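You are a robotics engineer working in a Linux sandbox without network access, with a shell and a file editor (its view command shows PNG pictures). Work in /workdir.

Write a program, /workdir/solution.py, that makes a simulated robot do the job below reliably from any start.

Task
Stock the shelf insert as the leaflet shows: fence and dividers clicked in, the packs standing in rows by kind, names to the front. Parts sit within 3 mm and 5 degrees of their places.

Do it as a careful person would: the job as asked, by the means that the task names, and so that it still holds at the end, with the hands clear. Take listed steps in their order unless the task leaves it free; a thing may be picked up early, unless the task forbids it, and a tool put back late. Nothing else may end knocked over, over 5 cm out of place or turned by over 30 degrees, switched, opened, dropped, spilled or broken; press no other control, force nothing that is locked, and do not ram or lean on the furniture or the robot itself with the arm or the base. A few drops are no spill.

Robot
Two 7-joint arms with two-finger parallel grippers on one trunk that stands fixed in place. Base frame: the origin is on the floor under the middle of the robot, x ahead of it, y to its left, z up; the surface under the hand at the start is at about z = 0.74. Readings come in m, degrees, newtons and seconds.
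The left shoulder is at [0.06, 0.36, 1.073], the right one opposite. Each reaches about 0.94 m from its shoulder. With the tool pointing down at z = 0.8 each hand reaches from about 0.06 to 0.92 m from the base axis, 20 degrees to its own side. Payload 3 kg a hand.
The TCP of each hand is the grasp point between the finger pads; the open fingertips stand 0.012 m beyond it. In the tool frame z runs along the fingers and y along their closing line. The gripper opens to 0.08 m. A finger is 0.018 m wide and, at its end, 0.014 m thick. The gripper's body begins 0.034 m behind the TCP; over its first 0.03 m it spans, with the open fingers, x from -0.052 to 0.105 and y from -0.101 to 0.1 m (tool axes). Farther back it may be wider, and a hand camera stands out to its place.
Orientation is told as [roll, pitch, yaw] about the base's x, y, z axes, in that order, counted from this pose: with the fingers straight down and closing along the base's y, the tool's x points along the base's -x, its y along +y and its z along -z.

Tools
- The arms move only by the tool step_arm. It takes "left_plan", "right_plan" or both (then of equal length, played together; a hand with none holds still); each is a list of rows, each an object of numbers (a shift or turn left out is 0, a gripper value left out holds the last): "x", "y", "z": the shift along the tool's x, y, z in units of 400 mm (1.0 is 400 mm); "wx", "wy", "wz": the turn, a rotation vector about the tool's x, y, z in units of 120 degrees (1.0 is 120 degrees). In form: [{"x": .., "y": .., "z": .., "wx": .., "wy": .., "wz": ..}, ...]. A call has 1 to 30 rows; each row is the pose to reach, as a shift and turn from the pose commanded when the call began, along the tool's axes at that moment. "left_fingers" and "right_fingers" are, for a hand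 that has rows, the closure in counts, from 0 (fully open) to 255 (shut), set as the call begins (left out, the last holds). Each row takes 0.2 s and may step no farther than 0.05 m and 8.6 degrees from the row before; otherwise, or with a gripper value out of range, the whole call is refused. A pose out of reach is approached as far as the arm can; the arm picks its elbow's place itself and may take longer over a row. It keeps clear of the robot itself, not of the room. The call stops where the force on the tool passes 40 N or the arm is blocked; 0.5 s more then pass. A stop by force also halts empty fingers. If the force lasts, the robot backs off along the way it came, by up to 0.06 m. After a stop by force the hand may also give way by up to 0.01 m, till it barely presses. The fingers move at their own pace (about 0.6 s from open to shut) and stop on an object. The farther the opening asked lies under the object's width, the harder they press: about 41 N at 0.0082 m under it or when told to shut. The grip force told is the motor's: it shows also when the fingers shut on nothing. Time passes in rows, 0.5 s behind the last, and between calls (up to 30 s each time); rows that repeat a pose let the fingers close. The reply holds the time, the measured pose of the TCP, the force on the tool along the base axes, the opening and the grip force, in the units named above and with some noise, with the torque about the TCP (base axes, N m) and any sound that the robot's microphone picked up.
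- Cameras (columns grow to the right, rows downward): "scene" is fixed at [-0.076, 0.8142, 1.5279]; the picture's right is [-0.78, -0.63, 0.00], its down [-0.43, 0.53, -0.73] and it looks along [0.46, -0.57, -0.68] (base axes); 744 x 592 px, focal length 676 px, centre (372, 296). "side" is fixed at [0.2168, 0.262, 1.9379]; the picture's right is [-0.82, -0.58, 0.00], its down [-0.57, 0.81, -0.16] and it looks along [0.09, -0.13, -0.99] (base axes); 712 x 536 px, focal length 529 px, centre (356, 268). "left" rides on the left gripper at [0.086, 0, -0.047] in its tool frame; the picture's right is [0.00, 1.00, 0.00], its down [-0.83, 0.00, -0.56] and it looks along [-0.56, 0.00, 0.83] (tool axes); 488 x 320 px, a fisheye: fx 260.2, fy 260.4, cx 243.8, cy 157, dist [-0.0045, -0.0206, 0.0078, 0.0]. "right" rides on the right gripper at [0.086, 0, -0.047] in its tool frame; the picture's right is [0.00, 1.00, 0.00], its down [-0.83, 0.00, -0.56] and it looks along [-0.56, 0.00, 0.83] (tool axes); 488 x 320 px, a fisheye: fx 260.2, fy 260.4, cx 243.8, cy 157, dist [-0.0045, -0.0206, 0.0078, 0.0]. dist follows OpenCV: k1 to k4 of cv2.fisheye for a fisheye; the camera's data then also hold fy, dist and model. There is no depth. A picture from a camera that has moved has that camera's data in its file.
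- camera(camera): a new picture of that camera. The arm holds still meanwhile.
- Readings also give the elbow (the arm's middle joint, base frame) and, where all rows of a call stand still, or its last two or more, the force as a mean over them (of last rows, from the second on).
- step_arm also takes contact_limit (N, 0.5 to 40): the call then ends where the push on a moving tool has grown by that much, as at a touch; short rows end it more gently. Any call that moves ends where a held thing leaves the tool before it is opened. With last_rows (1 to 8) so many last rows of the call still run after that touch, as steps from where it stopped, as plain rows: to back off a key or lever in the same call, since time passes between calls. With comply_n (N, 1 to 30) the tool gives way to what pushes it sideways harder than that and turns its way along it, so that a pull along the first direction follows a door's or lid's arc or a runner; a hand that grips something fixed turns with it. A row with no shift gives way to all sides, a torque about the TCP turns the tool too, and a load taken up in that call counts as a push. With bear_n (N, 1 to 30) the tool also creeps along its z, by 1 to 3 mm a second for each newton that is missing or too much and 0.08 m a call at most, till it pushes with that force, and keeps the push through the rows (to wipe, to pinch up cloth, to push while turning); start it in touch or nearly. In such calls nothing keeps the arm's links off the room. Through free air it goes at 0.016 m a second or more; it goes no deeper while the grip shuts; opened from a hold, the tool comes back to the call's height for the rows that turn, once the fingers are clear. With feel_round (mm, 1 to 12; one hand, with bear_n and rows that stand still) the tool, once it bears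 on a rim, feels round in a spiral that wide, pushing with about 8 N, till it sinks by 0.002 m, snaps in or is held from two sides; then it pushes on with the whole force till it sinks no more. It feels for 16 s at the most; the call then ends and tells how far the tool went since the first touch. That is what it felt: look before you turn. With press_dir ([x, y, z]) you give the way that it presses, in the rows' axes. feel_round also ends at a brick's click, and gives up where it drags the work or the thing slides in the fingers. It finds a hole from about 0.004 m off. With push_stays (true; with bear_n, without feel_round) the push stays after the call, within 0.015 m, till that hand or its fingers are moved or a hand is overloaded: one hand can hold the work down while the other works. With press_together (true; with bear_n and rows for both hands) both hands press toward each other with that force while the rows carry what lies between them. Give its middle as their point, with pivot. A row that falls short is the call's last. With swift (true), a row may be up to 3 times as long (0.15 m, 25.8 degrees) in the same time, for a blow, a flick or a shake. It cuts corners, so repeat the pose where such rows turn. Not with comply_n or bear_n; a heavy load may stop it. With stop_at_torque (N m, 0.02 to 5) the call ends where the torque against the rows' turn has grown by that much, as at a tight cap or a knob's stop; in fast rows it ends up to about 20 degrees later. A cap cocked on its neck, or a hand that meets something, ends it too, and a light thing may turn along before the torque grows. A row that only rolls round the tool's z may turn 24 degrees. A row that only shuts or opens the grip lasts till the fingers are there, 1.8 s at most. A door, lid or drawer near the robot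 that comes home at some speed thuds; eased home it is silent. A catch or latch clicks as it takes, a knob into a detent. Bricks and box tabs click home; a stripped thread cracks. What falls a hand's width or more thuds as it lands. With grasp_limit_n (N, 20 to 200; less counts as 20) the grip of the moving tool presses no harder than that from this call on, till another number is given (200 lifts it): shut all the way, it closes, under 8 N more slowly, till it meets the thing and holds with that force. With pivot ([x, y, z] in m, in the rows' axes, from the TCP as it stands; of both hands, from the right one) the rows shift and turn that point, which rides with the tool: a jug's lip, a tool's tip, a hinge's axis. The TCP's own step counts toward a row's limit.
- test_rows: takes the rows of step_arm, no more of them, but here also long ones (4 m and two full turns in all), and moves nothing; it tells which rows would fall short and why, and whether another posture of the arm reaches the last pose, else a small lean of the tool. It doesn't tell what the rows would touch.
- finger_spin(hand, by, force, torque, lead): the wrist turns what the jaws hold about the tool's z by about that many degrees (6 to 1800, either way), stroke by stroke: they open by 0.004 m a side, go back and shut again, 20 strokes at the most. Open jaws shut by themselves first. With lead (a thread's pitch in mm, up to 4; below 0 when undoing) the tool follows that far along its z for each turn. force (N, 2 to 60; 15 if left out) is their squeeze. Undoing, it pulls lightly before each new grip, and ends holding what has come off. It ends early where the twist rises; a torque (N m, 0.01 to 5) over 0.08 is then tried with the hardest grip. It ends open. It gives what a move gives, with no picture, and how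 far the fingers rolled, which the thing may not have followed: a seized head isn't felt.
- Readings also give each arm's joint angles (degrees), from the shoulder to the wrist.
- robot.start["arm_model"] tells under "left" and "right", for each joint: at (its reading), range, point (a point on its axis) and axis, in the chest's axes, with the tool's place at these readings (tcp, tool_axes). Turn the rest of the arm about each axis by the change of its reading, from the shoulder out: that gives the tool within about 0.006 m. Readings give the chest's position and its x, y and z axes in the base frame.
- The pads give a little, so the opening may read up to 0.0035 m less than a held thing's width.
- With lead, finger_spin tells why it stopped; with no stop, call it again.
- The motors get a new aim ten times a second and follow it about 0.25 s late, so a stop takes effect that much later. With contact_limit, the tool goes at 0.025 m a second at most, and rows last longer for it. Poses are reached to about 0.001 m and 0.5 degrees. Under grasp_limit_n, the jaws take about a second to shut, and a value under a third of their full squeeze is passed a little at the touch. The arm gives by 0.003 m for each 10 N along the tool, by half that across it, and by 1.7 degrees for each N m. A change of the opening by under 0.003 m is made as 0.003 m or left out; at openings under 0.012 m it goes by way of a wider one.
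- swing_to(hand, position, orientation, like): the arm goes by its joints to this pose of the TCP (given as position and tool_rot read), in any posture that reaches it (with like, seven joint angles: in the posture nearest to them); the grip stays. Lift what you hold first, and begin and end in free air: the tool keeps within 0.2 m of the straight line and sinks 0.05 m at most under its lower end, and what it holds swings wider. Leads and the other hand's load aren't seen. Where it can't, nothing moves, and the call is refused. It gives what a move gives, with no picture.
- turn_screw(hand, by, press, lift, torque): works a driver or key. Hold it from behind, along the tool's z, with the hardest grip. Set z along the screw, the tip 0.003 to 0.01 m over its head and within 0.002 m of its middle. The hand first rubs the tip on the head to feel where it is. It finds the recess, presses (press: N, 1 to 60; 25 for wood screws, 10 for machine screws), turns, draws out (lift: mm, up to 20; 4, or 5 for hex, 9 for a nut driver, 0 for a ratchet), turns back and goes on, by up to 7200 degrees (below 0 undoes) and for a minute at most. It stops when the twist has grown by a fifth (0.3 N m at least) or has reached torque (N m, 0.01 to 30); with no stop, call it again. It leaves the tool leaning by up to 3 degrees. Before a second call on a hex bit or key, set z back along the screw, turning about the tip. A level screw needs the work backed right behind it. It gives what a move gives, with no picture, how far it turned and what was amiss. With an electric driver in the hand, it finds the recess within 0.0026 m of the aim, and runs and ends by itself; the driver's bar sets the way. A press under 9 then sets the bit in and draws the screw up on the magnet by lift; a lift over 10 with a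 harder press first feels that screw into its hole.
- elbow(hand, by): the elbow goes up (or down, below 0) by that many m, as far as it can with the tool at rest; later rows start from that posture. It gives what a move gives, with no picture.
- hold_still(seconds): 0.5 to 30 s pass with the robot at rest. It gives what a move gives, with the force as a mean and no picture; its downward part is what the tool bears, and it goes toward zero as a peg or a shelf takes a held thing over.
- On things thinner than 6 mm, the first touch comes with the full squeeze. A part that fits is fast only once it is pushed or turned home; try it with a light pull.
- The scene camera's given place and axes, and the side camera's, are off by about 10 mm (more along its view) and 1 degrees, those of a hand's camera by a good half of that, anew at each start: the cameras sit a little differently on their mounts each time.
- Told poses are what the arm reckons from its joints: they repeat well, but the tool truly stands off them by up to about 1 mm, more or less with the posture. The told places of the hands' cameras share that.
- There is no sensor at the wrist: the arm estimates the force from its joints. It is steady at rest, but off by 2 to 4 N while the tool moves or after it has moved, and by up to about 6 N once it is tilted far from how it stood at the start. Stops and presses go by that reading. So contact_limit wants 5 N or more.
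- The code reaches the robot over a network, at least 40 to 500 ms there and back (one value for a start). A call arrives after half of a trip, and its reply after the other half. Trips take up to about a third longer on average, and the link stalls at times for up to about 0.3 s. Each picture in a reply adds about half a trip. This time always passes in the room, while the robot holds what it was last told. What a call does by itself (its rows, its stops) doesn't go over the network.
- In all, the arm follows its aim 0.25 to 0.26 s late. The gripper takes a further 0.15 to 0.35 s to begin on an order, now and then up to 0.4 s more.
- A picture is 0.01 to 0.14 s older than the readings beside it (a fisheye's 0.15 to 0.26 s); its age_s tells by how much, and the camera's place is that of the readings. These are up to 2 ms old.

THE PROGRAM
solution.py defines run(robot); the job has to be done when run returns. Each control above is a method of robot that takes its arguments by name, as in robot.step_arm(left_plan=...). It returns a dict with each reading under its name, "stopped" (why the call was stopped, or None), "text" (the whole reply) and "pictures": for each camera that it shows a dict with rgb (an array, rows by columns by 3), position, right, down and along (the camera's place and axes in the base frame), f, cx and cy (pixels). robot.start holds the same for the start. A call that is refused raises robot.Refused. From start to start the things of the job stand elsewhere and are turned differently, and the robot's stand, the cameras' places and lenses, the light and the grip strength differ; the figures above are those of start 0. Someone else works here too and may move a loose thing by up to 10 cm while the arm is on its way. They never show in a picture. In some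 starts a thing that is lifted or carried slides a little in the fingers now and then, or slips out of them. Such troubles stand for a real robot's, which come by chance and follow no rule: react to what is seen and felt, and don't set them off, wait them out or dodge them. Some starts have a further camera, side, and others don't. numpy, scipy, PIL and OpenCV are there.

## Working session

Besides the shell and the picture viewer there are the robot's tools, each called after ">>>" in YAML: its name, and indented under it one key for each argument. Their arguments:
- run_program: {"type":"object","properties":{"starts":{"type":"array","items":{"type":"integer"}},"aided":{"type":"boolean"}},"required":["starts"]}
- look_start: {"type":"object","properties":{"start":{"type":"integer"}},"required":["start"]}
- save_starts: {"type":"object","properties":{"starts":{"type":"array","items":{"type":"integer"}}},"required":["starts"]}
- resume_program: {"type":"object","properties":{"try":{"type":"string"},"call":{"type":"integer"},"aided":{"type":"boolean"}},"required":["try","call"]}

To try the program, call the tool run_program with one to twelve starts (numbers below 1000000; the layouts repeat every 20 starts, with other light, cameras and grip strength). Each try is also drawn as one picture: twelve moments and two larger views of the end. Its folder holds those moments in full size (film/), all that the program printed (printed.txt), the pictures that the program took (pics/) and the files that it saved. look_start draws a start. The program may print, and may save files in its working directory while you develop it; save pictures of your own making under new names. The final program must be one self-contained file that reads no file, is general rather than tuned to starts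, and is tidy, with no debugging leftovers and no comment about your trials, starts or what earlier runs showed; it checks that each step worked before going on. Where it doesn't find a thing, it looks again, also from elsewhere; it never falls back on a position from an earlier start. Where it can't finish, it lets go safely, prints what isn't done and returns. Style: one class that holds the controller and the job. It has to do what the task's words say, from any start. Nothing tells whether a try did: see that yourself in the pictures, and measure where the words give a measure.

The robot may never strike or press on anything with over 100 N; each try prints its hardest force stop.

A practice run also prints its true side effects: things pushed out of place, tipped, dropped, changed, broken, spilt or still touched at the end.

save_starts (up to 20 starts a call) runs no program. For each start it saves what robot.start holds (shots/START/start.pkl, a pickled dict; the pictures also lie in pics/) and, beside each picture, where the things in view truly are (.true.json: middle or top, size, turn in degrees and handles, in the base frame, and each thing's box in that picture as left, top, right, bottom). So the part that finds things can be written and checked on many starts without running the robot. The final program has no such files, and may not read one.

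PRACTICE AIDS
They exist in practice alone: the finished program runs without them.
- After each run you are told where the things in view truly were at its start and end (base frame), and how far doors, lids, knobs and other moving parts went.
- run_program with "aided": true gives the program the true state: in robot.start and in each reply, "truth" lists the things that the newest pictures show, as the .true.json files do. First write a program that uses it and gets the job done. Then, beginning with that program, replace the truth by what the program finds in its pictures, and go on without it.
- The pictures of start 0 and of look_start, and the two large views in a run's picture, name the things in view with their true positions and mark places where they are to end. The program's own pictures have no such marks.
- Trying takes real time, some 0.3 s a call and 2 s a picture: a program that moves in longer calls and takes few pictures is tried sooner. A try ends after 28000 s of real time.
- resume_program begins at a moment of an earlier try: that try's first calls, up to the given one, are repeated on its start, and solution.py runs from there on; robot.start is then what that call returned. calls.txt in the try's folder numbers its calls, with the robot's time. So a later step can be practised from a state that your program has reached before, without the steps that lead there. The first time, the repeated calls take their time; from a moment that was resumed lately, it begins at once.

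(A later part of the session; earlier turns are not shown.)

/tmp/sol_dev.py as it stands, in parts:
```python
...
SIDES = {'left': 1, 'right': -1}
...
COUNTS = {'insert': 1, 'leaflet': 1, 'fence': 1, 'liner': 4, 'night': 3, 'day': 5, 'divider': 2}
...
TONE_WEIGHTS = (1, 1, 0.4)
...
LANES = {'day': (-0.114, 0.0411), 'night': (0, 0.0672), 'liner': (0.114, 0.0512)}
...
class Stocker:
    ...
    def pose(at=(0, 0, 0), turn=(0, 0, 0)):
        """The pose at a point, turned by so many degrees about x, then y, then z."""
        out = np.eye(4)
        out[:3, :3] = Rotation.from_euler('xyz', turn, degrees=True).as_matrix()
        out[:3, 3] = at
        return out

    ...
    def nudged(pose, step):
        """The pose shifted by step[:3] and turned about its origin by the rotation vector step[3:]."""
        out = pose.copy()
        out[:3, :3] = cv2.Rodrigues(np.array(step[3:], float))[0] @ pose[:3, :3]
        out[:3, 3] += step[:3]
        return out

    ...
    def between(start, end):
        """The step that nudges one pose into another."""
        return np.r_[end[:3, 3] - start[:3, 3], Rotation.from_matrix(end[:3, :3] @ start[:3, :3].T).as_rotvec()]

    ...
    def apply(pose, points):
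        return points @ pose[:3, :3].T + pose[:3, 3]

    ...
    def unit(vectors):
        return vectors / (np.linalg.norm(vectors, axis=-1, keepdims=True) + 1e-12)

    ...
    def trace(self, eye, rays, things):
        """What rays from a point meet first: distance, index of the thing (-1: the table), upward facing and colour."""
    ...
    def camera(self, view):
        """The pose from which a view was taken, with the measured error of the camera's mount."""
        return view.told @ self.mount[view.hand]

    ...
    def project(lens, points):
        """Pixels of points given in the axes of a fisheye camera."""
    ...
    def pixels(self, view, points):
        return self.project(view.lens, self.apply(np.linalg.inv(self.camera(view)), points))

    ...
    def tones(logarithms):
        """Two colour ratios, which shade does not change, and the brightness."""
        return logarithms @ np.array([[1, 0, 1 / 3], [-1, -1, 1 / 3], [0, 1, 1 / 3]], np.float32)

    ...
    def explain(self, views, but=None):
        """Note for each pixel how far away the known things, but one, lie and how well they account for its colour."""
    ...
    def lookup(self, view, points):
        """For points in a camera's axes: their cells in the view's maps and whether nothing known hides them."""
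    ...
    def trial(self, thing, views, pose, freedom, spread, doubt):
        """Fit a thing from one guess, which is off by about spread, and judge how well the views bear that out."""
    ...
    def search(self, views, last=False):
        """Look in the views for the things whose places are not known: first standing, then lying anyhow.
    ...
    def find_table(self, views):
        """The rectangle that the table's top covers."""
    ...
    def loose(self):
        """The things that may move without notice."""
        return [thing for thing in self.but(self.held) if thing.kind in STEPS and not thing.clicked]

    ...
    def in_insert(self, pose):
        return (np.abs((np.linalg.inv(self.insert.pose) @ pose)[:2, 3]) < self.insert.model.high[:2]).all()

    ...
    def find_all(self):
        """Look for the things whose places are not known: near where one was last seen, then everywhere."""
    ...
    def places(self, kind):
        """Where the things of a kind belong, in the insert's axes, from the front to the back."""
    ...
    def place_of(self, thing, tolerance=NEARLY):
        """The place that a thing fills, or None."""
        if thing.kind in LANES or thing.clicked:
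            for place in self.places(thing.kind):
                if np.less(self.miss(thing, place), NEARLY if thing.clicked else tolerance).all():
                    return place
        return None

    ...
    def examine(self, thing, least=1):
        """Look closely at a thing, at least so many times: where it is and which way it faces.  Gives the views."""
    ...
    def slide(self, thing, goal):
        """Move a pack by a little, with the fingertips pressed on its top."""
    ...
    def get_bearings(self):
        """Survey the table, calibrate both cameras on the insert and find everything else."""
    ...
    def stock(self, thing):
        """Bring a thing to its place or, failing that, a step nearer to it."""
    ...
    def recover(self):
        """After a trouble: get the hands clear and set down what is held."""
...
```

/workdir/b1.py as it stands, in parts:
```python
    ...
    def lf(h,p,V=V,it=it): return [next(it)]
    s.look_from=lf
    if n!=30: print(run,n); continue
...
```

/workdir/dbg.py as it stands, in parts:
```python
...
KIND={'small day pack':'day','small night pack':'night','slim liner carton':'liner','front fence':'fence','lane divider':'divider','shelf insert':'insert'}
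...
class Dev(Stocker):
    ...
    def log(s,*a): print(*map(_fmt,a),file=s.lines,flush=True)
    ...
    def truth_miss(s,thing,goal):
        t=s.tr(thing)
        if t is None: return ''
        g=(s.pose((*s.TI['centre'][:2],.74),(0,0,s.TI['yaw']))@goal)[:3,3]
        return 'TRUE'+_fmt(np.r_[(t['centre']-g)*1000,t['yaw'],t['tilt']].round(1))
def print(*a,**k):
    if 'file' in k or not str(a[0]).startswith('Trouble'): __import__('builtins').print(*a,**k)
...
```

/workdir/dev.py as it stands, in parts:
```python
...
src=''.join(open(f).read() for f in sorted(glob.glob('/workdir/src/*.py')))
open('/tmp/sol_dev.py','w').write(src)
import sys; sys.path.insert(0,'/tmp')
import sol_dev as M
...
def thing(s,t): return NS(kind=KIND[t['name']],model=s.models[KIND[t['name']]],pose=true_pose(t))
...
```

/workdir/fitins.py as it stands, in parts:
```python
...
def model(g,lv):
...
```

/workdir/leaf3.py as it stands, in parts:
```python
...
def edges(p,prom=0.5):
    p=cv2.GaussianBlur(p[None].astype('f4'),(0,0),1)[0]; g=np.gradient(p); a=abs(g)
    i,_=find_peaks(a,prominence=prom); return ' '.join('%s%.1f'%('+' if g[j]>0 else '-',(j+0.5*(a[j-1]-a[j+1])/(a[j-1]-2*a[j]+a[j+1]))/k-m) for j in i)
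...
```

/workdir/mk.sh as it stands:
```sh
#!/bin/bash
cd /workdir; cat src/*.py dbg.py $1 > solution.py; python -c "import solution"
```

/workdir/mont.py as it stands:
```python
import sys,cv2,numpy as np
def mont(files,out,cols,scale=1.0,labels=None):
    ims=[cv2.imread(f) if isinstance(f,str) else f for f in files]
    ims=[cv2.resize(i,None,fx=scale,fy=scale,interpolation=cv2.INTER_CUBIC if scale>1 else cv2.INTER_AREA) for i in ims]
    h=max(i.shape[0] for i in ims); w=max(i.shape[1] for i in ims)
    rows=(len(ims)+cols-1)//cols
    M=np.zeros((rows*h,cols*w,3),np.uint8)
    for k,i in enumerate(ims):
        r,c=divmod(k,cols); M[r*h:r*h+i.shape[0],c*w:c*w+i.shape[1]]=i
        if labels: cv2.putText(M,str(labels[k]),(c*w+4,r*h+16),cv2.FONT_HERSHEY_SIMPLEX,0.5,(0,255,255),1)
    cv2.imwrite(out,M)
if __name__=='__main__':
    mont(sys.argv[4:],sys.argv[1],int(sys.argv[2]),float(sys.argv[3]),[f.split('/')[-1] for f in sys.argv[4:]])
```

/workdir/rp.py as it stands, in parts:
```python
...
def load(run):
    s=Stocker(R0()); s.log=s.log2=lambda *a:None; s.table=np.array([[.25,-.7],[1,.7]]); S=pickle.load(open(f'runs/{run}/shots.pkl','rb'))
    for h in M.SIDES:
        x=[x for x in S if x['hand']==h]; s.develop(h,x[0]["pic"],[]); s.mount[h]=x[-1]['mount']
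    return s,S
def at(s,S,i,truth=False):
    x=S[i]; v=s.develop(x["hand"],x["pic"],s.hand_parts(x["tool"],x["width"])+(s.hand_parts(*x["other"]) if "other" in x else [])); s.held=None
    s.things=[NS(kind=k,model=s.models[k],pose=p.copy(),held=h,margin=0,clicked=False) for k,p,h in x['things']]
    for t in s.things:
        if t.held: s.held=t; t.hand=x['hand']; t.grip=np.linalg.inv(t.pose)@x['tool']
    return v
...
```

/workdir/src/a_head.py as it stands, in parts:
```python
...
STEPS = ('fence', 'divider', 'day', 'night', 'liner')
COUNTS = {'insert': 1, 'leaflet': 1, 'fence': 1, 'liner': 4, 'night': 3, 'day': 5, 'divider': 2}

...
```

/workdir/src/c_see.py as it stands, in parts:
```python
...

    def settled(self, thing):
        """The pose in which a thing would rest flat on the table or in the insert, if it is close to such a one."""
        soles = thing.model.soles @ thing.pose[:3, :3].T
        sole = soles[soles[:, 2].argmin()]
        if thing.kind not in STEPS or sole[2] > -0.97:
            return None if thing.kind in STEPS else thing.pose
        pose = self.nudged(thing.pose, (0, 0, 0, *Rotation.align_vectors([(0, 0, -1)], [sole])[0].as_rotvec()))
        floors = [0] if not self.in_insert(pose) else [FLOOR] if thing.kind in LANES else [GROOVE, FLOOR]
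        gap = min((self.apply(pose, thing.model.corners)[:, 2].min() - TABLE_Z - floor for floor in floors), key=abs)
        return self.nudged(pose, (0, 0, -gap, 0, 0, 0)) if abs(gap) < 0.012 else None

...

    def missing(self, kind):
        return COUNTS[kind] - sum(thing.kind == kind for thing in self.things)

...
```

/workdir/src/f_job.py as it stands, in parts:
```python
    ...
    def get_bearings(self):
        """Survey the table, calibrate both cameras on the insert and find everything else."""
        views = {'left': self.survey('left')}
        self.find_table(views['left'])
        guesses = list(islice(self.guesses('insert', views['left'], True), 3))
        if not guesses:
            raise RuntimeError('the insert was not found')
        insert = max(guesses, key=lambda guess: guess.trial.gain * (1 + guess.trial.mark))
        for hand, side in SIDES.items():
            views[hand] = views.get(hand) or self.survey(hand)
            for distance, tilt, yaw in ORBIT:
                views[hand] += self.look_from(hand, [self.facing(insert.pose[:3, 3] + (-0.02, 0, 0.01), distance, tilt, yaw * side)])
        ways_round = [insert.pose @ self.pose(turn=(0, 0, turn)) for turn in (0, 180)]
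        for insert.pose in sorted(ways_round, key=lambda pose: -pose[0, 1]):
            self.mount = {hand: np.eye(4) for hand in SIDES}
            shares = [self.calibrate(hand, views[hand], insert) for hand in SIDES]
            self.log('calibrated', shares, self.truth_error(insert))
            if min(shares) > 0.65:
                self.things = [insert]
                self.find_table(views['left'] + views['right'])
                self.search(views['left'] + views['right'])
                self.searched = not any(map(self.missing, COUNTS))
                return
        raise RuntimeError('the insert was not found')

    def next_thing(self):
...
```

```bash
cd /workdir && sed -i "s#open('/tmp/sol_dev.py','w').write(src)#import os,tempfile; _d=tempfile.mkdtemp(); open(_d+'/sol_dev.py','w').write(src)#; s#sys.path.insert(0,'/tmp')#sys.path.insert(0,_d)#" dev.py && sed -i "s/    s.look_from=lf/    s.look_from=lf; s.log2=lambda *a: os.environ.get('V','x') in a[0] and print(*a)/" b1.py; export OMP_NUM_THREADS=1; V=leaflet python b1.py 014_start4{4,1,2} > /tmp/o1 2>&1 & V=leaflet python b1.py 014_start49 014_start5{2,3,4,5,7} > /tmp/o2 2>&1; wait; cat /tmp/o1 /tmp/o2 | sed 's/np.float64//g' | grep -v "max err" | cut -c1-130
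```

```text
leaflet True False [ 0.832 -0.063  0.873] ((0.42), (0.71), (0.5), (0.79), 0.0, 0) 0.57
leaflet True False [ 0.846 -0.139  0.873] ((0.7), (0.86), (0.61), (0.57), 0.0, 0) 0.45
leaflet True False [ 0.844 -0.129  0.873] ((0.62), (0.84), (0.46), (0.44), 0.0, 0) 0.28
leaflet True False [ 0.721 -0.135  0.873] ((0.53), (0.71), (0.12), (0.32), 0.0, 0) 0.28
leaflet True False [ 0.847 -0.147  0.873] ((0.67), (0.87), (0.53), (0.53), 0.0, 0) 0.27
leaflet False False [ 0.913 -0.138  0.795] ((0.66), (0.87), (0.46), (0.8), 0.0, 0.03) 0.69
leaflet False False [ 0.892 -0.166  0.84 ] ((0.72), (0.87), (0.61), (0.67), 0.0, 0) 0.59
leaflet False False [ 0.907 -0.156  0.798] ((0.76), (0.89), (0.43), (0.72), 0.0, 0) 0.56
leaflet False False [ 0.885 -0.144  0.84 ] ((0.58), (0.86), (0.32), (0.61), 0.0, 0) 0.51
leaflet False False [ 0.881 -0.139  0.847] ((0.71), (0.86), (0.57), (0.78), 0.0, 0.03) 0.49
44 ['leaflet', 'day'] 50; leaflet True True [ 0.899 -0.063  0.873] ((0.72), (0.89), (0.71), (0.51), 0.0, 0) 0.51
41 [] 28; leaflet True True [ 0.752 -0.036  0.873] ((0.74), (0.89), (0.78), (0.95), 0.0, 0) 0.63
42 [] 29; 
leaflet True True [ 0.865 -0.089  0.873] ((0.73), (0.88), (0.91), (0.72), 0.0, 0) 0.57
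49 [] 28; leaflet True True [0.773 0.004 0.873] ((0.73), (0.88), (0.8), (0.97), 0.0, 0) 0.6
52 [] 31; leaflet True True [0.808 0.003 0.873] ((0.72), (0.89), (0.81), (0.8), 0.0, 0) 0.6
53 [] 29; leaflet True True [ 0.731 -0.069  0.873] ((0.77), (0.9), (0.79), (1.04), 0.0, 0) 0.65
54 [] 29; leaflet True True [0.839 0.073 0.873] ((0.71), (0.89), (0.8), (0.72), 0.0, 0) 0.55
55 [] 29; leaflet True True [ 0.833 -0.105  0.873] ((0.7), (0.89), (0.8), (0.77), 0.0, 0) 0.55
57 [] 29; 
```

```bash
cd /workdir && cat > ed.py <<'E'
def sub(p,a,b,n=1):
    s=open(p).read(); assert s.count(a)>=1,(p,a); open(p,'w').write(s.replace(a,b))
def cut(p,a,b,new):
    s=open(p).read(); i=s.index(a); j=s.index(b,i) if b else len(s); open(p,'w').write(s[:i]+new+s[j:])
A,B,C,D,E,F=['src/%s.py'%n for n in('a_head','b_geom','c_see','d_arm','e_plan','f_job')]
E
python - <<'E'
from ed import *
sub(A,"COUNTS = {'insert': 1, 'leaflet': 1, 'fence': 1,","COUNTS = {'fence': 1,")
sub(C,"    def missing(self",'''    def best_guess(self, kind, views):
        """The likeliest pose for the insert or the leaflet."""
        guesses = list(islice(self.guesses(kind, views, True), 4))
        if not guesses:
            raise RuntimeError(f'the {kind} was not found')
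        return max(guesses, key=lambda guess: guess.trial.gain / (guess.trial.shown + 0.05) + guess.trial.mark)

    def missing(self''')
cut(F,"        guesses = list(islice(self.guesses('insert'","        for hand, side in SIDES.items():\n            views[hand]","        insert = self.best_guess('insert', views['left'])\n")
sub(F,'''                self.things = [insert]
                self.find_table(views['left'] + views['right'])
                self.search(views['left'] + views['right'])
                self.searched = not any(map(self.missing, COUNTS))
                return
        raise RuntimeError('the insert was not found')
''','''                break
        else:
            raise RuntimeError('the insert was not found')
        views, self.things = views['left'] + views['right'], [insert]
        self.find_table(views)
        self.things.append(self.best_guess('leaflet', views))
        self.search(views)
        self.searched = not any(map(self.missing, COUNTS))
''')
E
cat > xb.py <<'E'
def force_off(s,t,d):
    place=s.place_of(t); s.slide(t,place@s.pose((d[0],d[1],0),(0,0,d[2])))
def experiment(s):
    s.get_bearings(); real=s.open_places; n=int(__import__('os').getcwd().split('start')[1])
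    s.press=(.0025,.004)[n%2]
    s.open_places=lambda k:real(k) if k in LANES else []
    for kind in LANES:
        for i in range(COUNTS[kind]):
            try:
                if not s.searched: s.find_all()
                t=min([t for t in s.loose() if t.kind==kind and not s.in_insert(t.pose)],key=lambda t:t.pose[2,2]<.99); s.stock(t)
                if i==1 and s.in_insert(t.pose):
                    for d in (0,.005,0),(0,0,0),(.005,0,0),(0,0,6),(0,0,0):
                        force_off(s,t,d); s.examine(t,2); s.log('SLID',kind,d,s.truth_miss(t,s.places(kind)[1]))
            except (RuntimeError,s.robot.Refused) as e:
                s.log('TROUBLE',e); s.recover(); s.find_all()
E
./mk.sh xb.py; export OMP_NUM_THREADS=1; V=leaflet python b1.py 014_start44 2>&1 | sed 's/np.float64//g' | cut -c1-130 | head -5
```

```text
leaflet True False [ 0.832 -0.063  0.873] ((0.42), (0.71), (0.5), (0.79), 0.0, 0) 0.57
leaflet True True [ 0.848 -0.149  0.873] ((0.7), (0.86), (0.64), (0.57), 0.0, 0) 0.45
leaflet True False [ 0.842 -0.116  0.873] ((0.56), (0.81), (0.42), (0.46), 0.0, 0) 0.28
leaflet True False [ 0.727 -0.132  0.873] ((0.53), (0.71), (0.13), (0.32), 0.0, 0) 0.28
44 [] 30; 
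```

>>> run_program:
  starts: [45,42]
  aided: true

```text
start 45: the program ran to its end; ended at 69 s after 43 calls; force stops 0; side effects: none; picture: runs/015_start45/film.png
truly, at the start (base frame, m): small day pack middle [0.394, 0.328, 0.779], turned 13.0 degrees; slim liner carton middle [0.647, 0.318, 0.774], turned -103.0 degrees; small night pack middle [0.359, 0.408, 0.779], turned -172.0 degrees; small day pack middle [0.507, 0.408, 0.779], turned -174.0 degrees; slim liner carton middle [0.321, 0.555, 0.774], turned 82.0 degrees; small day pack middle [0.433, 0.503, 0.779], turned 171.0 degrees; small night pack middle [0.37, -0.289, 0.779], turned -31.0 degrees; small day pack middle [0.501, -0.245, 0.779], turned -156.0 degrees; slim liner carton middle [0.619, -0.5, 0.774], turned 17.0 degrees; small day pack middle [0.59, -0.33, 0.779], turned 0.0 degrees; small night pack middle [0.385, -0.389, 0.779], turned -176.0 degrees; slim liner carton middle [0.685, -0.196, 0.774], turned -24.0 degrees; front fence middle [0.623, 0.056, 0.758], turned -94.0 degrees; lane divider middle [0.414, 0.259, 0.766], turned -94.0 degrees; lane divider middle [0.362, -0.154, 0.766], turned -94.0 degrees; shelf insert middle [0.435, 0.05, 0.761], turned -90.0 degrees
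truly, at the end (base frame, m): small day pack middle [0.394, 0.328, 0.779], turned 13.0 degrees; slim liner carton middle [0.647, 0.318, 0.774], turned -103.0 degrees; small night pack middle [0.359, 0.408, 0.779], turned -172.0 degrees; small day pack middle [0.507, 0.408, 0.779], turned -174.0 degrees; slim liner carton middle [0.321, 0.555, 0.774], turned 82.0 degrees; small day pack middle [0.433, 0.503, 0.779], turned 171.0 degrees; small night pack middle [0.37, -0.289, 0.779], turned -31.0 degrees; small day pack middle [0.501, -0.245, 0.779], turned -156.0 degrees; slim liner carton middle [0.619, -0.5, 0.774], turned 17.0 degrees; small day pack middle [0.59, -0.33, 0.779], turned 0.0 degrees; small night pack middle [0.385, -0.389, 0.779], turned -176.0 degrees; slim liner carton middle [0.685, -0.196, 0.774], turned -24.0 degrees; front fence middle [0.623, 0.056, 0.758], turned -94.0 degrees; lane divider middle [0.414, 0.259, 0.766], turned -94.0 degrees; lane divider middle [0.362, -0.154, 0.766], turned -94.0 degrees; shelf insert middle [0.435, 0.05, 0.761], turned -90.0 degrees
ort__('os').getcwd().split('start')[1])
    ~~~~~~~~~~~~~~^^
  File "solution.py", line 1371, in get_bearings
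    raise RuntimeError('the insert was not found')
RuntimeError: the insert was not found

start 42: the program ran to its end; ended at 910 s after 460 calls; force stops 0; side effects: none; picture: runs/015_start42/film.png
truly, at the start (base frame, m): small day pack middle [0.324, 0.226, 0.779], turned 2.0 degrees; slim liner carton middle [0.62, 0.296, 0.774], turned -6.0 degrees; small night pack middle [0.34, 0.365, 0.779], turned -174.0 degrees; small day pack middle [0.576, 0.376, 0.779], turned -174.0 degrees; slim liner carton middle [0.313, 0.456, 0.774], turned -15.0 degrees; small day pack middle [0.488, 0.47, 0.779], turned -25.0 degrees; small night pack middle [0.312, -0.301, 0.779], turned 0.0 degrees; small day pack middle [0.459, -0.289, 0.779], turned 5.0 degrees; slim liner carton middle [0.336, -0.565, 0.774], turned 9.0 degrees; small day pack middle [0.542, -0.366, 0.779], turned 22.0 degrees; small night pack middle [0.391, -0.401, 0.779], turned -81.0 degrees; slim liner carton middle [0.491, -0.473, 0.774], turned 80.0 degrees; front fence middle [0.6, -0.018, 0.758], turned -89.0 degrees; lane divider middle [0.49, 0.229, 0.766], turned -95.0 degrees; lane divider middle [0.449, -0.209, 0.766], turned -92.0 degrees; shelf insert middle [0.434, 0.0, 0.761], turned -90.0 degrees
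truly, at the end (base frame, m): small day pack middle [0.449, 0.114, 0.793], turned -90.0 degrees; slim liner carton middle [0.585, 0.388, 0.774], turned -30.0 degrees; small night pack middle [0.445, 0.0, 0.793], turned -88.0 degrees; small day pack middle [0.409, 0.113, 0.793], turned -89.0 degrees; slim liner carton middle [0.313, 0.456, 0.774], turned -15.0 degrees; small day pack middle [0.533, 0.113, 0.793], turned -90.0 degrees; small night pack middle [0.381, -0.002, 0.793], turned -92.0 degrees; small day pack middle [0.368, 0.114, 0.793], turned -89.0 degrees; slim liner carton middle [0.336, -0.565, 0.774], turned 9.0 degrees; small day pack middle [0.488, 0.114, 0.793], turned -89.0 degrees; small night pack middle [0.522, -0.001, 0.793], turned -91.0 degrees; slim liner carton middle [0.491, -0.473, 0.774], turned 80.0 degrees; front fence middle [0.6, -0.018, 0.758], turned -89.0 degrees; lane divider middle [0.49, 0.229, 0.766], turned -95.0 degrees; lane divider middle [0.449, -0.209, 0.766], turned -92.0 degrees; shelf insert middle [0.434, 0.0, 0.761], turned -90.0 degrees
```

```bash
cd /workdir; head -8 runs/015_start45/log.txt | cut -c1-130; grep -E "^(PUT|SLID|slide|TROUBLE|no |down|GONE|UNSEEN)" runs/015_start42/log.txt | cut -c1-140 | head -70; tail -12 runs/015_start42/log.txt | cut -c1-140
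```

```text
/workdir/runs/015_start45
 guess insert True False [0.843 0.166 0.74] (0.7 0.76 0.36 0.9 -0 0) 0.69
 guess insert True False [0.843 0.168 0.74] (0.72 0.76 0.33 0.98 -0 0) 0.51
calibrated (0.3509 0.06517) err[434.1 117.5 0 -1.2]
calibrated (0.3321 0.06989) err[428.9 120.7 0 -1.1]
Traceback (most recent call last):
  File "solution.py", line 1537, in run
    try: (experiment(s) if 'experiment' in globals() else s.run())
down 0.0008
PUT day (0.33 0.93 0.85 0.33 1.01 0) [0.0008 0.6131] err[-0.5 0.6 0.5 -1.4] TRUE[0.9 0 -0.5 -88 0]
down -0
PUT day (0.35 0.94 0.71 0.38 1.14 0.03) [0.0043 3.473] err[-1 1.4 0.5 1.5] TRUE[-3.2 0 -0.5 -88 0]
slide [9.1 -1.4 0 0 0 -3.5] -0.0023 (-3.8 0.4 11.6)
SLID day (0 0.005 0) TRUE[4.8 -1 -0.5 -91 0]
slide [-4.7 0.8 0 0 0 1.7] -0.0023 (4.6 -0.5 11.6)
SLID day (0 0 0) TRUE[1.8 -1 -0.5 -89 0]
slide [-1.4 -4.1 0 0 0 -0.3] -0.0025 (1.4 2.9 11.2)
SLID day (0.005 0 0) TRUE[0.8 -5 -0.5 -89 0]
slide [-0.4 4.8 0 0 0 6.4] -0.0023 (2.4 -2.8 10.1)
SLID day (0 0 6) TRUE[0.8 0 -0.5 -83 0]
slide [-1 -0.3 0 0 0 -6.2] -0.0025 (0 0.5 11.6)
SLID day (0 0 0) TRUE[0.8 -1 -0.5 -89 0]
down -0.0001
PUT day (0.42 0.94 0.63 0.38 1.15 0) [0.001 2.063] err[-0.2 0.9 0.5 1.1] TRUE[-0.3 0 -0.5 -89 0]
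down 0
PUT day (0.27 0.87 0.55 0.35 0.36 0) [0.0029 0.0881] err[0.6 0.8 0.5 -0.9] TRUE[-3.4 -0 -0.5 -89 0]
down 0.0005
PUT day (0.41 0.94 0.66 0.35 1.2 0) [0.0006 1.985] err[-0 0.6 0.5 2] TRUE[0.5 -1 -0.5 -90 0]
down 0.0007
PUT night (0.47 0.75 0.46 0.38 0.88 0) [0.0013 2.251] err[-0 0.7 0.5 -0.3] TRUE[-0.1 -2 -0.5 -92 0]
down 0.0006
PUT night (0.41 0.66 0.26 0.36 0.73 0.03) [0.0102 1.136] err[0.3 8.9 0.5 0.8] TRUE[4.7 -0 -0.5 -92 0]
slide [-0 -8.9 0 0 0 1.1] -0.0026 (-0.8 4.8 10.5)
SLID night (0 0.005 0) TRUE[3.7 -9 -0.5 -91 0]
slide [-5 6.1 0 0 0 -0.5] -0.0023 (0.3 -5.6 10.8)
SLID night (0 0 0) TRUE[-1.3 -3 -0.5 -91 0]
slide [-1.2 -2.8 0 0 0 -0.1] -0.0022 (-0.6 1 9.8)
SLID night (0.005 0 0) TRUE[-2.3 -5 -0.5 -91 0]
slide [0.6 3.8 0 0 0 6.1] -0.0023 (-2.5 -4.5 11.9)
SLID night (0 0 6) TRUE[-1.3 -1 -0.5 -85 0]
slide [-0.2 -0.3 0 0 0 -4.9] -0.0023 (-0.6 -4.3 13.7)
SLID night (0 0 0) TRUE[-3.3 -0 -0.5 -88 0]
down 0.0002
PUT night (0.44 0.65 0.07 0.39 0.22 0.03) [0.0156 0.3179] err[3 14.1 0.5 0.7] TRUE[5.5 -1 -0.5 -91 0]
down 0.0005
PUT liner (0.9 0.91 0.88 0.4 0.72 0) [0.0003 0.1543] err[-0.7 0.3 0 -0.2] TRUE[0.8 -0 -0 -30 0]
down 0.0001
PUT liner (0.89 0.9 0.89 0.39 0.72 0) [0.0019 0.1315] err[-0.5 -0.2 0 0.1] TRUE[1.8 -1 -0 -30 0]
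down -0.0002
PUT liner (0.92 0.92 0.93 0.39 0.78 0) [0.0001 0.1503] err[-0.9 -0 0 0.2] TRUE[0.8 -0 -0 -30 0]
down -0.0003
PUT liner (0.9 0.91 0.86 0.4 0.71 0) [0.0006 0.1105] err[-0.3 0 0 -0.1] TRUE[0.8 -0 -0 -30 0]
hover (0.87 0.88 0.9 0.78 0.74 0) err[0.3 -1 0 0.2] [-0.6 -0.2 0 0 0 0.5]
held err[-0.8 -0.1 -0.1 -0.1]
down -0.0002
PUT liner (0.92 0.92 0.93 0.39 0.78 0) [0.0001 0.1503] err[-0.9 -0 0 0.2] TRUE[0.8 -0 -0 -30 0]
== liner [0.585 0.387 0.774] 874.2 pic 113
examine liner (0.84 0.86 0.97 0.38 0.68 0) 0.08126 err[0.7 -0.5 0 -0.3]
plan left -1.13 0 0.045 0.026 [0 0 0.02] [0 0 -1] [(0 0 -1) (0.585 0.387 0.794)]
hover (0.87 0.89 0.89 0.78 0.73 0) err[0.1 -0.8 0 0.3] [-0.6 -0.3 0 0 0 0.7]
held err[-0.6 0.4 -0.4 0.1]
down -0.0003
PUT liner (0.9 0.91 0.86 0.4 0.71 0) [0.0006 0.1105] err[-0.3 0 0 -0.1] TRUE[0.8 -0 -0 -30 0]
end 909.2 118 56.34
```

```bash
cd /workdir && grep -E "^(== night|examine night|hover.*)" runs/015_start42/log.txt | sed -n '6,30p' | cut -c1-120; cat > an4.py <<'E'
from rp import *
ims=[]
for a in sys.argv[2:]:
    run,i=a.split(':'); s,S=load(run); v=at(s,S,int(i)); T=[thing(s,t) for t in S[int(i)]['truth'] if KIND.get(t['name'])==sys.argv[1]]
    s.things=[t for t in s.things if t.kind!=sys.argv[1]]+T
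    im=cv2.resize(v.rgb.clip(0,255).astype('u1')[...,::-1],None,fx=2.4,fy=2.4,interpolation=cv2.INTER_CUBIC)
    for t in T:
        P=s.apply(t.pose,t.model.edges[:,:3]); eye=s.camera(v)[:3,3]; d=np.linalg.norm(P-eye,axis=1); ok=s.trace(eye,s.unit(P-eye),s.things)[0]>d-.001
        for q in s.pixels(v,P[ok]): cv2.circle(im,tuple(np.int32((q+.5)*2.4)),1,(0,255,0),-1)
    ims.append(im[:700,220:950])
mont(ims,'v/m.png',2)
E
python - <<'E'
import pickle
S=pickle.load(open('/workdir/runs/015_start42/shots.pkl','rb'))
print([i+1 for i,x in enumerate(S[:-1]) if any(h and k=='night' for k,p,h in x['things']) and not any(h for k,p,h in S[i+1]['things'])])
E
```

```text
== night [0.312 -0.3 0.78] 490.3 pic 70
examine night (0.78 0.9 0.53 0.34 0.68 0) 0.2344 err[0.9 0.7 0.5 0.8]
hover (0.75 0.85 0.2 0.39 0.78 0.03) err[-2.7 -0.6 0.5 2.5] [-3.6 -1.4 0 0 0 1.7]
== night [0.34 0.365 0.78] 541.9 pic 76
examine night (0.68 0.78 0.6 0.32 0.55 0) 0.1902 err[1 -0.6 0.5 -0.1]
hover (0.65 0.8 0.48 0.68 0.64 0) err[1 -0.1 0.5 0.9] [0 0.5 0 0 0 1]
examine night (0.38 0.72 0.35 0.34 0.83 0.03) 0.2829 err[0.9 4 0.5 0.5]
examine night (0.42 0.72 0.26 0.64 0.74 0) 0.4585 err[1.3 2.9 0.5 1.4]
examine night (0.45 0.73 0.41 0.37 0.95 0.03) 0.3586 err[2.5 3.2 0.5 1.6]
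examine night (0.36 0.69 0.32 0.69 0.77 0.03) 0.489 err[2.5 0.8 0.5 1.1]
examine night (0.57 0.8 0.46 0.36 1 0) 0.3724 err[1.5 1.8 0.5 0.2]
examine night (0.47 0.75 0.4 0.69 0.87 0) 0.6103 err[1.7 1.2 0.5 0.9]
examine night (0.5 0.76 0.36 0.36 0.93 0) 0.3455 err[2.1 -2.8 0.5 -0.1]
examine night (0.44 0.74 0.39 0.69 0.86 0.03) 0.5851 err[1.5 1.3 0.5 -0.1]
examine night (0.57 0.81 0.48 0.36 0.98 0) 0.3638 err[1.9 0.3 0.5 1.4]
examine night (0.49 0.76 0.43 0.69 0.89 0) 0.6238 err[1.9 0.2 0.5 1.5]
== night [0.392 -0.401 0.78] 727.3 pic 92
examine night (0.81 0.89 0.63 0.34 0.92 0) 0.2867 err[0.9 -0.2 0.5 1.5]
hover (0.7 0.8 0.47 0.76 0.71 0) err[0.5 -0.1 0.5 -0.1] [-0.3 0.1 0 0 0 -1.6]
hover (0.85 0.87 0.91 0.78 0.68 0) err[-0.2 -1.3 0 0.3] [-0.3 -0.8 0 0 0 0.6]
hover (0.85 0.87 0.9 0.78 0.7 0) err[0.4 -0.5 0 0.1] [-0.5 -0.3 0 0 0 0.3]
hover (0.87 0.88 0.9 0.78 0.74 0) err[0.3 -1 0 0.2] [-0.6 -0.2 0 0 0 0.5]
hover (0.87 0.89 0.89 0.78 0.73 0) err[0.1 -0.8 0 0.3] [-0.6 -0.3 0 0 0 0.7]
[75, 81, 97]
```

```bash
cd /workdir && python an4.py night 015_start42:97 015_start42:81 015_start42:84 014_start45:98
```

```text
(no output)
```

View /workdir/v/m.png

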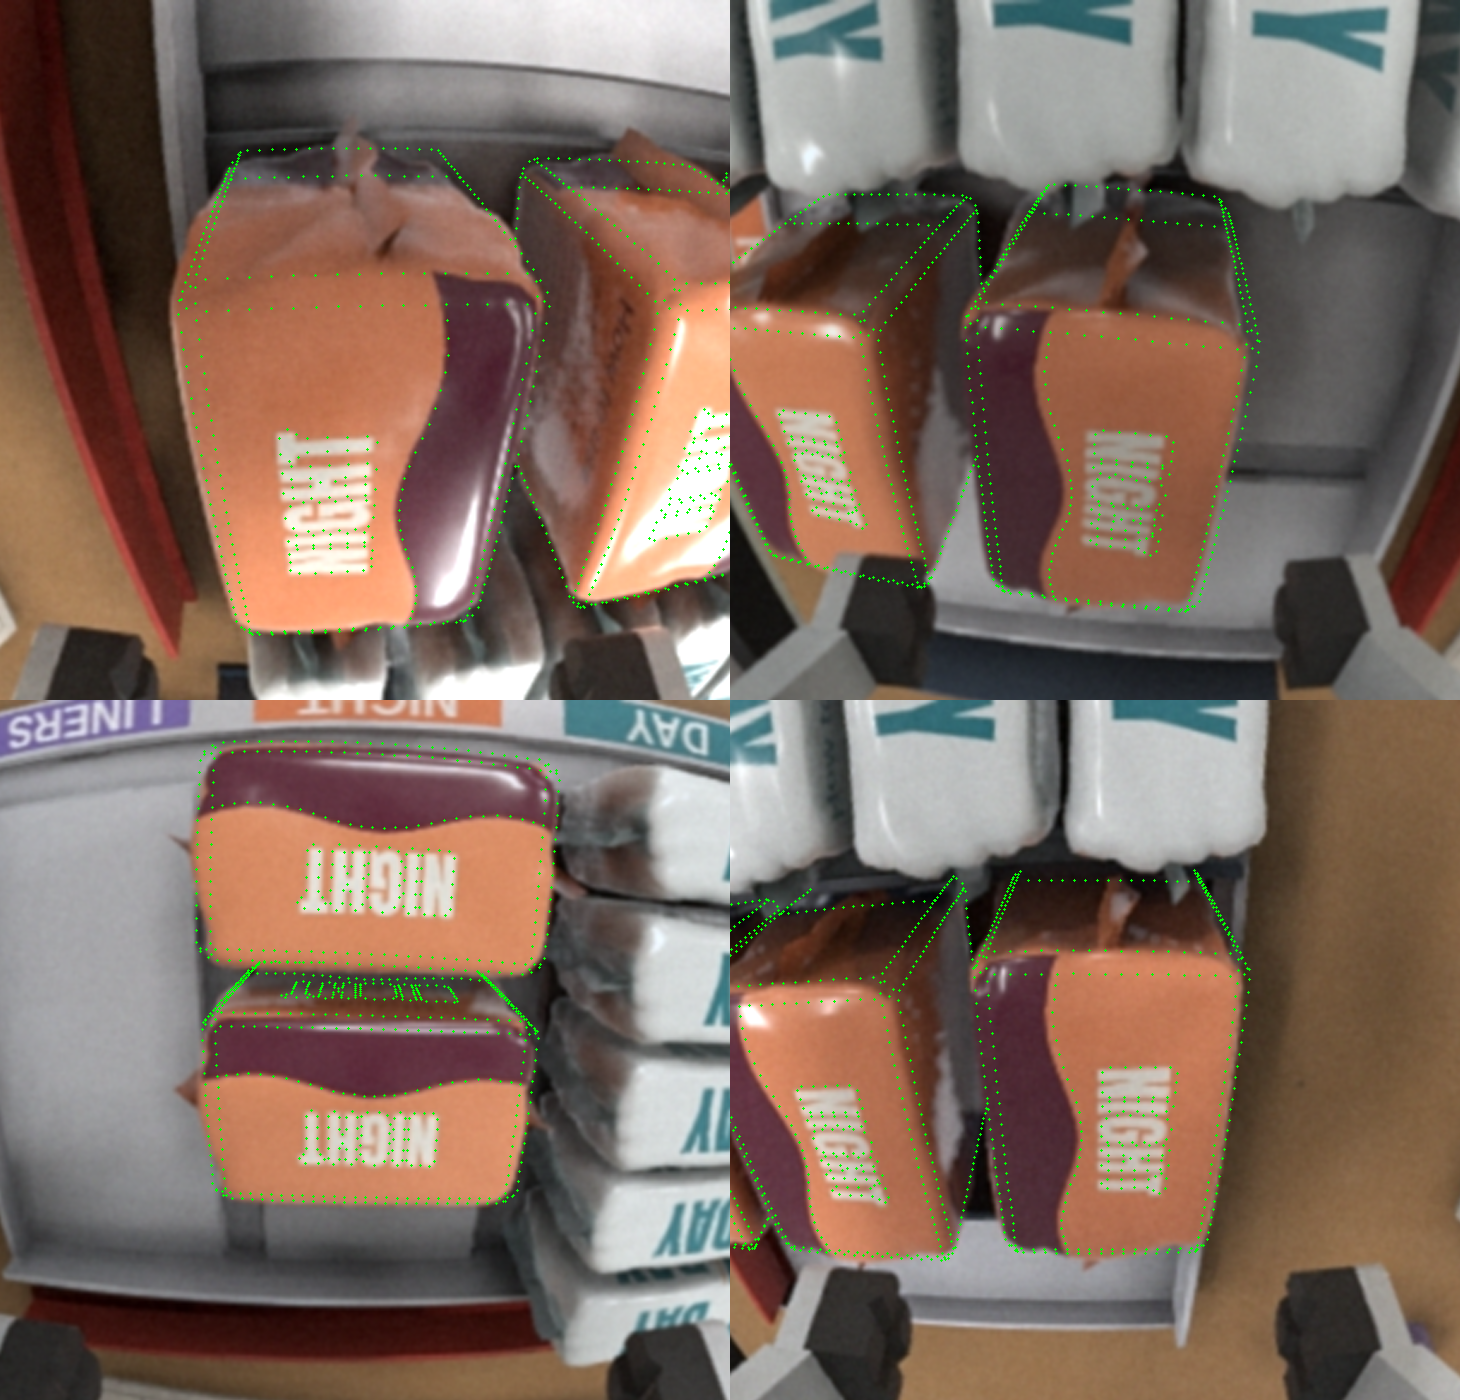

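```bash
cd /workdir && python - <<'E'
from ed import *
sub(C,"    def settled(self",'''    def match_top(self, thing, views):
        """Move an upright pack to where the print on its top matches the explained views best.  Gives how well it does."""
        model, pitch, slack = thing.model, 0.0005, 24
        across, along = (np.arange(-count, count + 1) for count in np.int32((model.high[1::-1] - 0.003) / pitch))
        ink = model.prints['top'][360 + across[:, None], 360 + along]
        pattern = self.tones(np.log(self.palette[np.where(ink < 255, ink, model.base)] + 6)) * np.float32(TONE_WEIGHTS)
        pattern = cv2.GaussianBlur(pattern, (0, 0), 1.5)
        grid = np.stack(np.meshgrid(*(np.arange(ticks[0] - slack, ticks[-1] + slack + 1) * pitch for ticks in (along, across)),
                                    model.high[2]), -1)[:, :, 0]
        points, flat, total = self.apply(thing.pose, grid), 0, 1e-9
        for view in views:
            local = self.apply(np.linalg.inv(self.camera(view)), points)
            _, shown, distance = self.lookup(view, local)
            weight = np.float32(shown * np.maximum(self.camera(view)[2, 3] - points[..., 2], 0) ** 2 / distance ** 4)[..., None]
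            colours = cv2.remap(view.rgb, np.float32(self.project(view.lens, local)), None, cv2.INTER_LINEAR)
            flat, total = flat + weight * self.tones(np.log(colours + 6)), total + weight
        flat = np.float32(flat / total * TONE_WEIGHTS)
        turns, middle = np.arange(-9, 9.1, 0.75), (np.array(flat.shape[1::-1]) - 1) / 2
        scores = np.array([cv2.matchTemplate(
            cv2.warpAffine(flat, cv2.getRotationMatrix2D(middle, turn, 1), flat.shape[1::-1], borderMode=cv2.BORDER_REPLICATE),
            pattern, cv2.TM_CCOEFF_NORMED) for turn in turns])
        near_best = np.maximum(scores - scores.max() + 0.01, 0)
        turn, row, column = ndimage.center_of_mass(near_best)
        thing.pose = (thing.pose @ self.pose(turn=(0, 0, np.interp(turn, range(len(turns)), turns)))
                      @ self.pose(((column - slack) * pitch, (row - slack) * pitch, 0)))
        return scores.max()

    def settled(self''')
E
cat > b2.py <<'E'
from rp import *
import collections
rng=np.random.default_rng(1); R=[]
for run in sys.argv[1:]:
    s,S=load(run)
    for i in range(30,len(S)):
        x=S[i]
        if any(h for k,p,h in x['things']): continue
        v=at(s,S,i); eye=s.camera(v)[:3,3]; ax=s.camera(v)[:3,2]
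        T=[thing(s,t) for t in x['truth'] if KIND.get(t['name']) in M.LANES and t['tilt']==0]
        for t in T:
            if t.pose[2,3]>.785 and t.kind!='liner': t.pose[2,3]=.7935
        s.things=[t for t in s.things if t.kind not in M.LANES]+T
        for t in T:
            d=t.pose[:3,3]+(0,0,.04)-eye; r=np.linalg.norm(d)
            if t.kind=='liner' or r>.26 or d@ax/r<.88: continue
            P=t.pose; s.explain([v],t); t.pose=s.nudged(P,np.r_[rng.normal(size=2)*.003,0,0,0,rng.normal()*.04]); sc=s.match_top(t,[v]); e=s.between(P,t.pose); t.pose=P
            R.append((t.kind,run,i,r,P[2,3]>.785,sc,*(e[:3]@P[:3,:3]*1000)[:2],np.degrees(e[5]),*(s.unit(d)@P[:3,:3])[:2]))
pickle.dump(R,open('/tmp/b2_%s.pkl'%sys.argv[1],'wb'))
E
cat > b2s.py <<'E'
import glob,pickle,numpy as np
np.set_printoptions(precision=2,suppress=True,linewidth=150)
R=[r for f in glob.glob('/tmp/b2_*.pkl') for r in pickle.load(open(f,'rb'))]
for k in('day','night'):
  for near in(0,1):
    Q=[r for r in R if r[0]==k and (r[3]<.16)==near]; A=np.array([r[5:] for r in Q]); ok=np.abs(A[:,1:4]).max(1)<3.5
    X=np.c_[np.ones(len(A)),A[:,4:6]][ok]; co=np.linalg.lstsq(X,A[ok,1:4],rcond=None)[0]
    print(k,near,len(A),'score',np.percentile(A[:,0],(0,5,50)),'std',A[ok,1:4].std(0),'res',(A[ok,1:4]-X@co).std(0),'mean',co[0],'slope',co[1,0].round(2),co[2,1].round(2))
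    for r,o in list(zip(Q,ok)):
        if not o: print('   ',r[1],r[2],np.array(r[3:9],float))
E
export OMP_NUM_THREADS=1; python b2.py 014_start4{2,5} 014_start53 & python b2.py 015_start42 014_start55 012_start7; wait; python b2s.py | head -40
```

```text
day 0 80 score [0.35 0.79 0.93] std [0.7  0.92 0.72] res [0.69 0.72 0.49] mean [-0.21 -0.26 -0.7 ] slope 0.4 -1.05
    014_start45 92 [ 0.22  1.    0.35 -0.79  3.28  5.63]
day 1 75 score [0.53 0.59 0.92] std [0.68 0.84 0.71] res [0.65 0.79 0.66] mean [-0.36 -0.58 -0.75] slope -0.32 -1.2
    015_start42 41 [ 0.14  1.    0.53 -1.58 -2.38 -8.27]
    015_start42 69 [  0.14   1.     0.54  -1.33 -11.62 -10.64]
    014_start45 68 [ 0.15  1.    0.59 -0.51  8.46 12.68]
night 0 56 score [0.59 0.66 0.86] std [0.74 1.   0.52] res [0.7  0.9  0.41] mean [ 0.05 -0.12  0.14] slope -0.84 -0.49
    015_start42 76 [ 0.19  0.    0.63  6.23  0.81 -2.46]
    014_start42 86 [ 0.19  0.    0.59  5.76 -0.59 -2.27]
night 1 46 score [0.64 0.69 0.9 ] std [0.95 0.86 0.44] res [0.84 0.85 0.39] mean [-0.12 -0.34 -0.05] slope -0.73 0.75
    014_start55 63 [0.15 0.   0.82 0.37 1.73 7.02]
    014_start45 98 [ 0.16  1.    0.81 -5.14 -0.79 -0.51]
```

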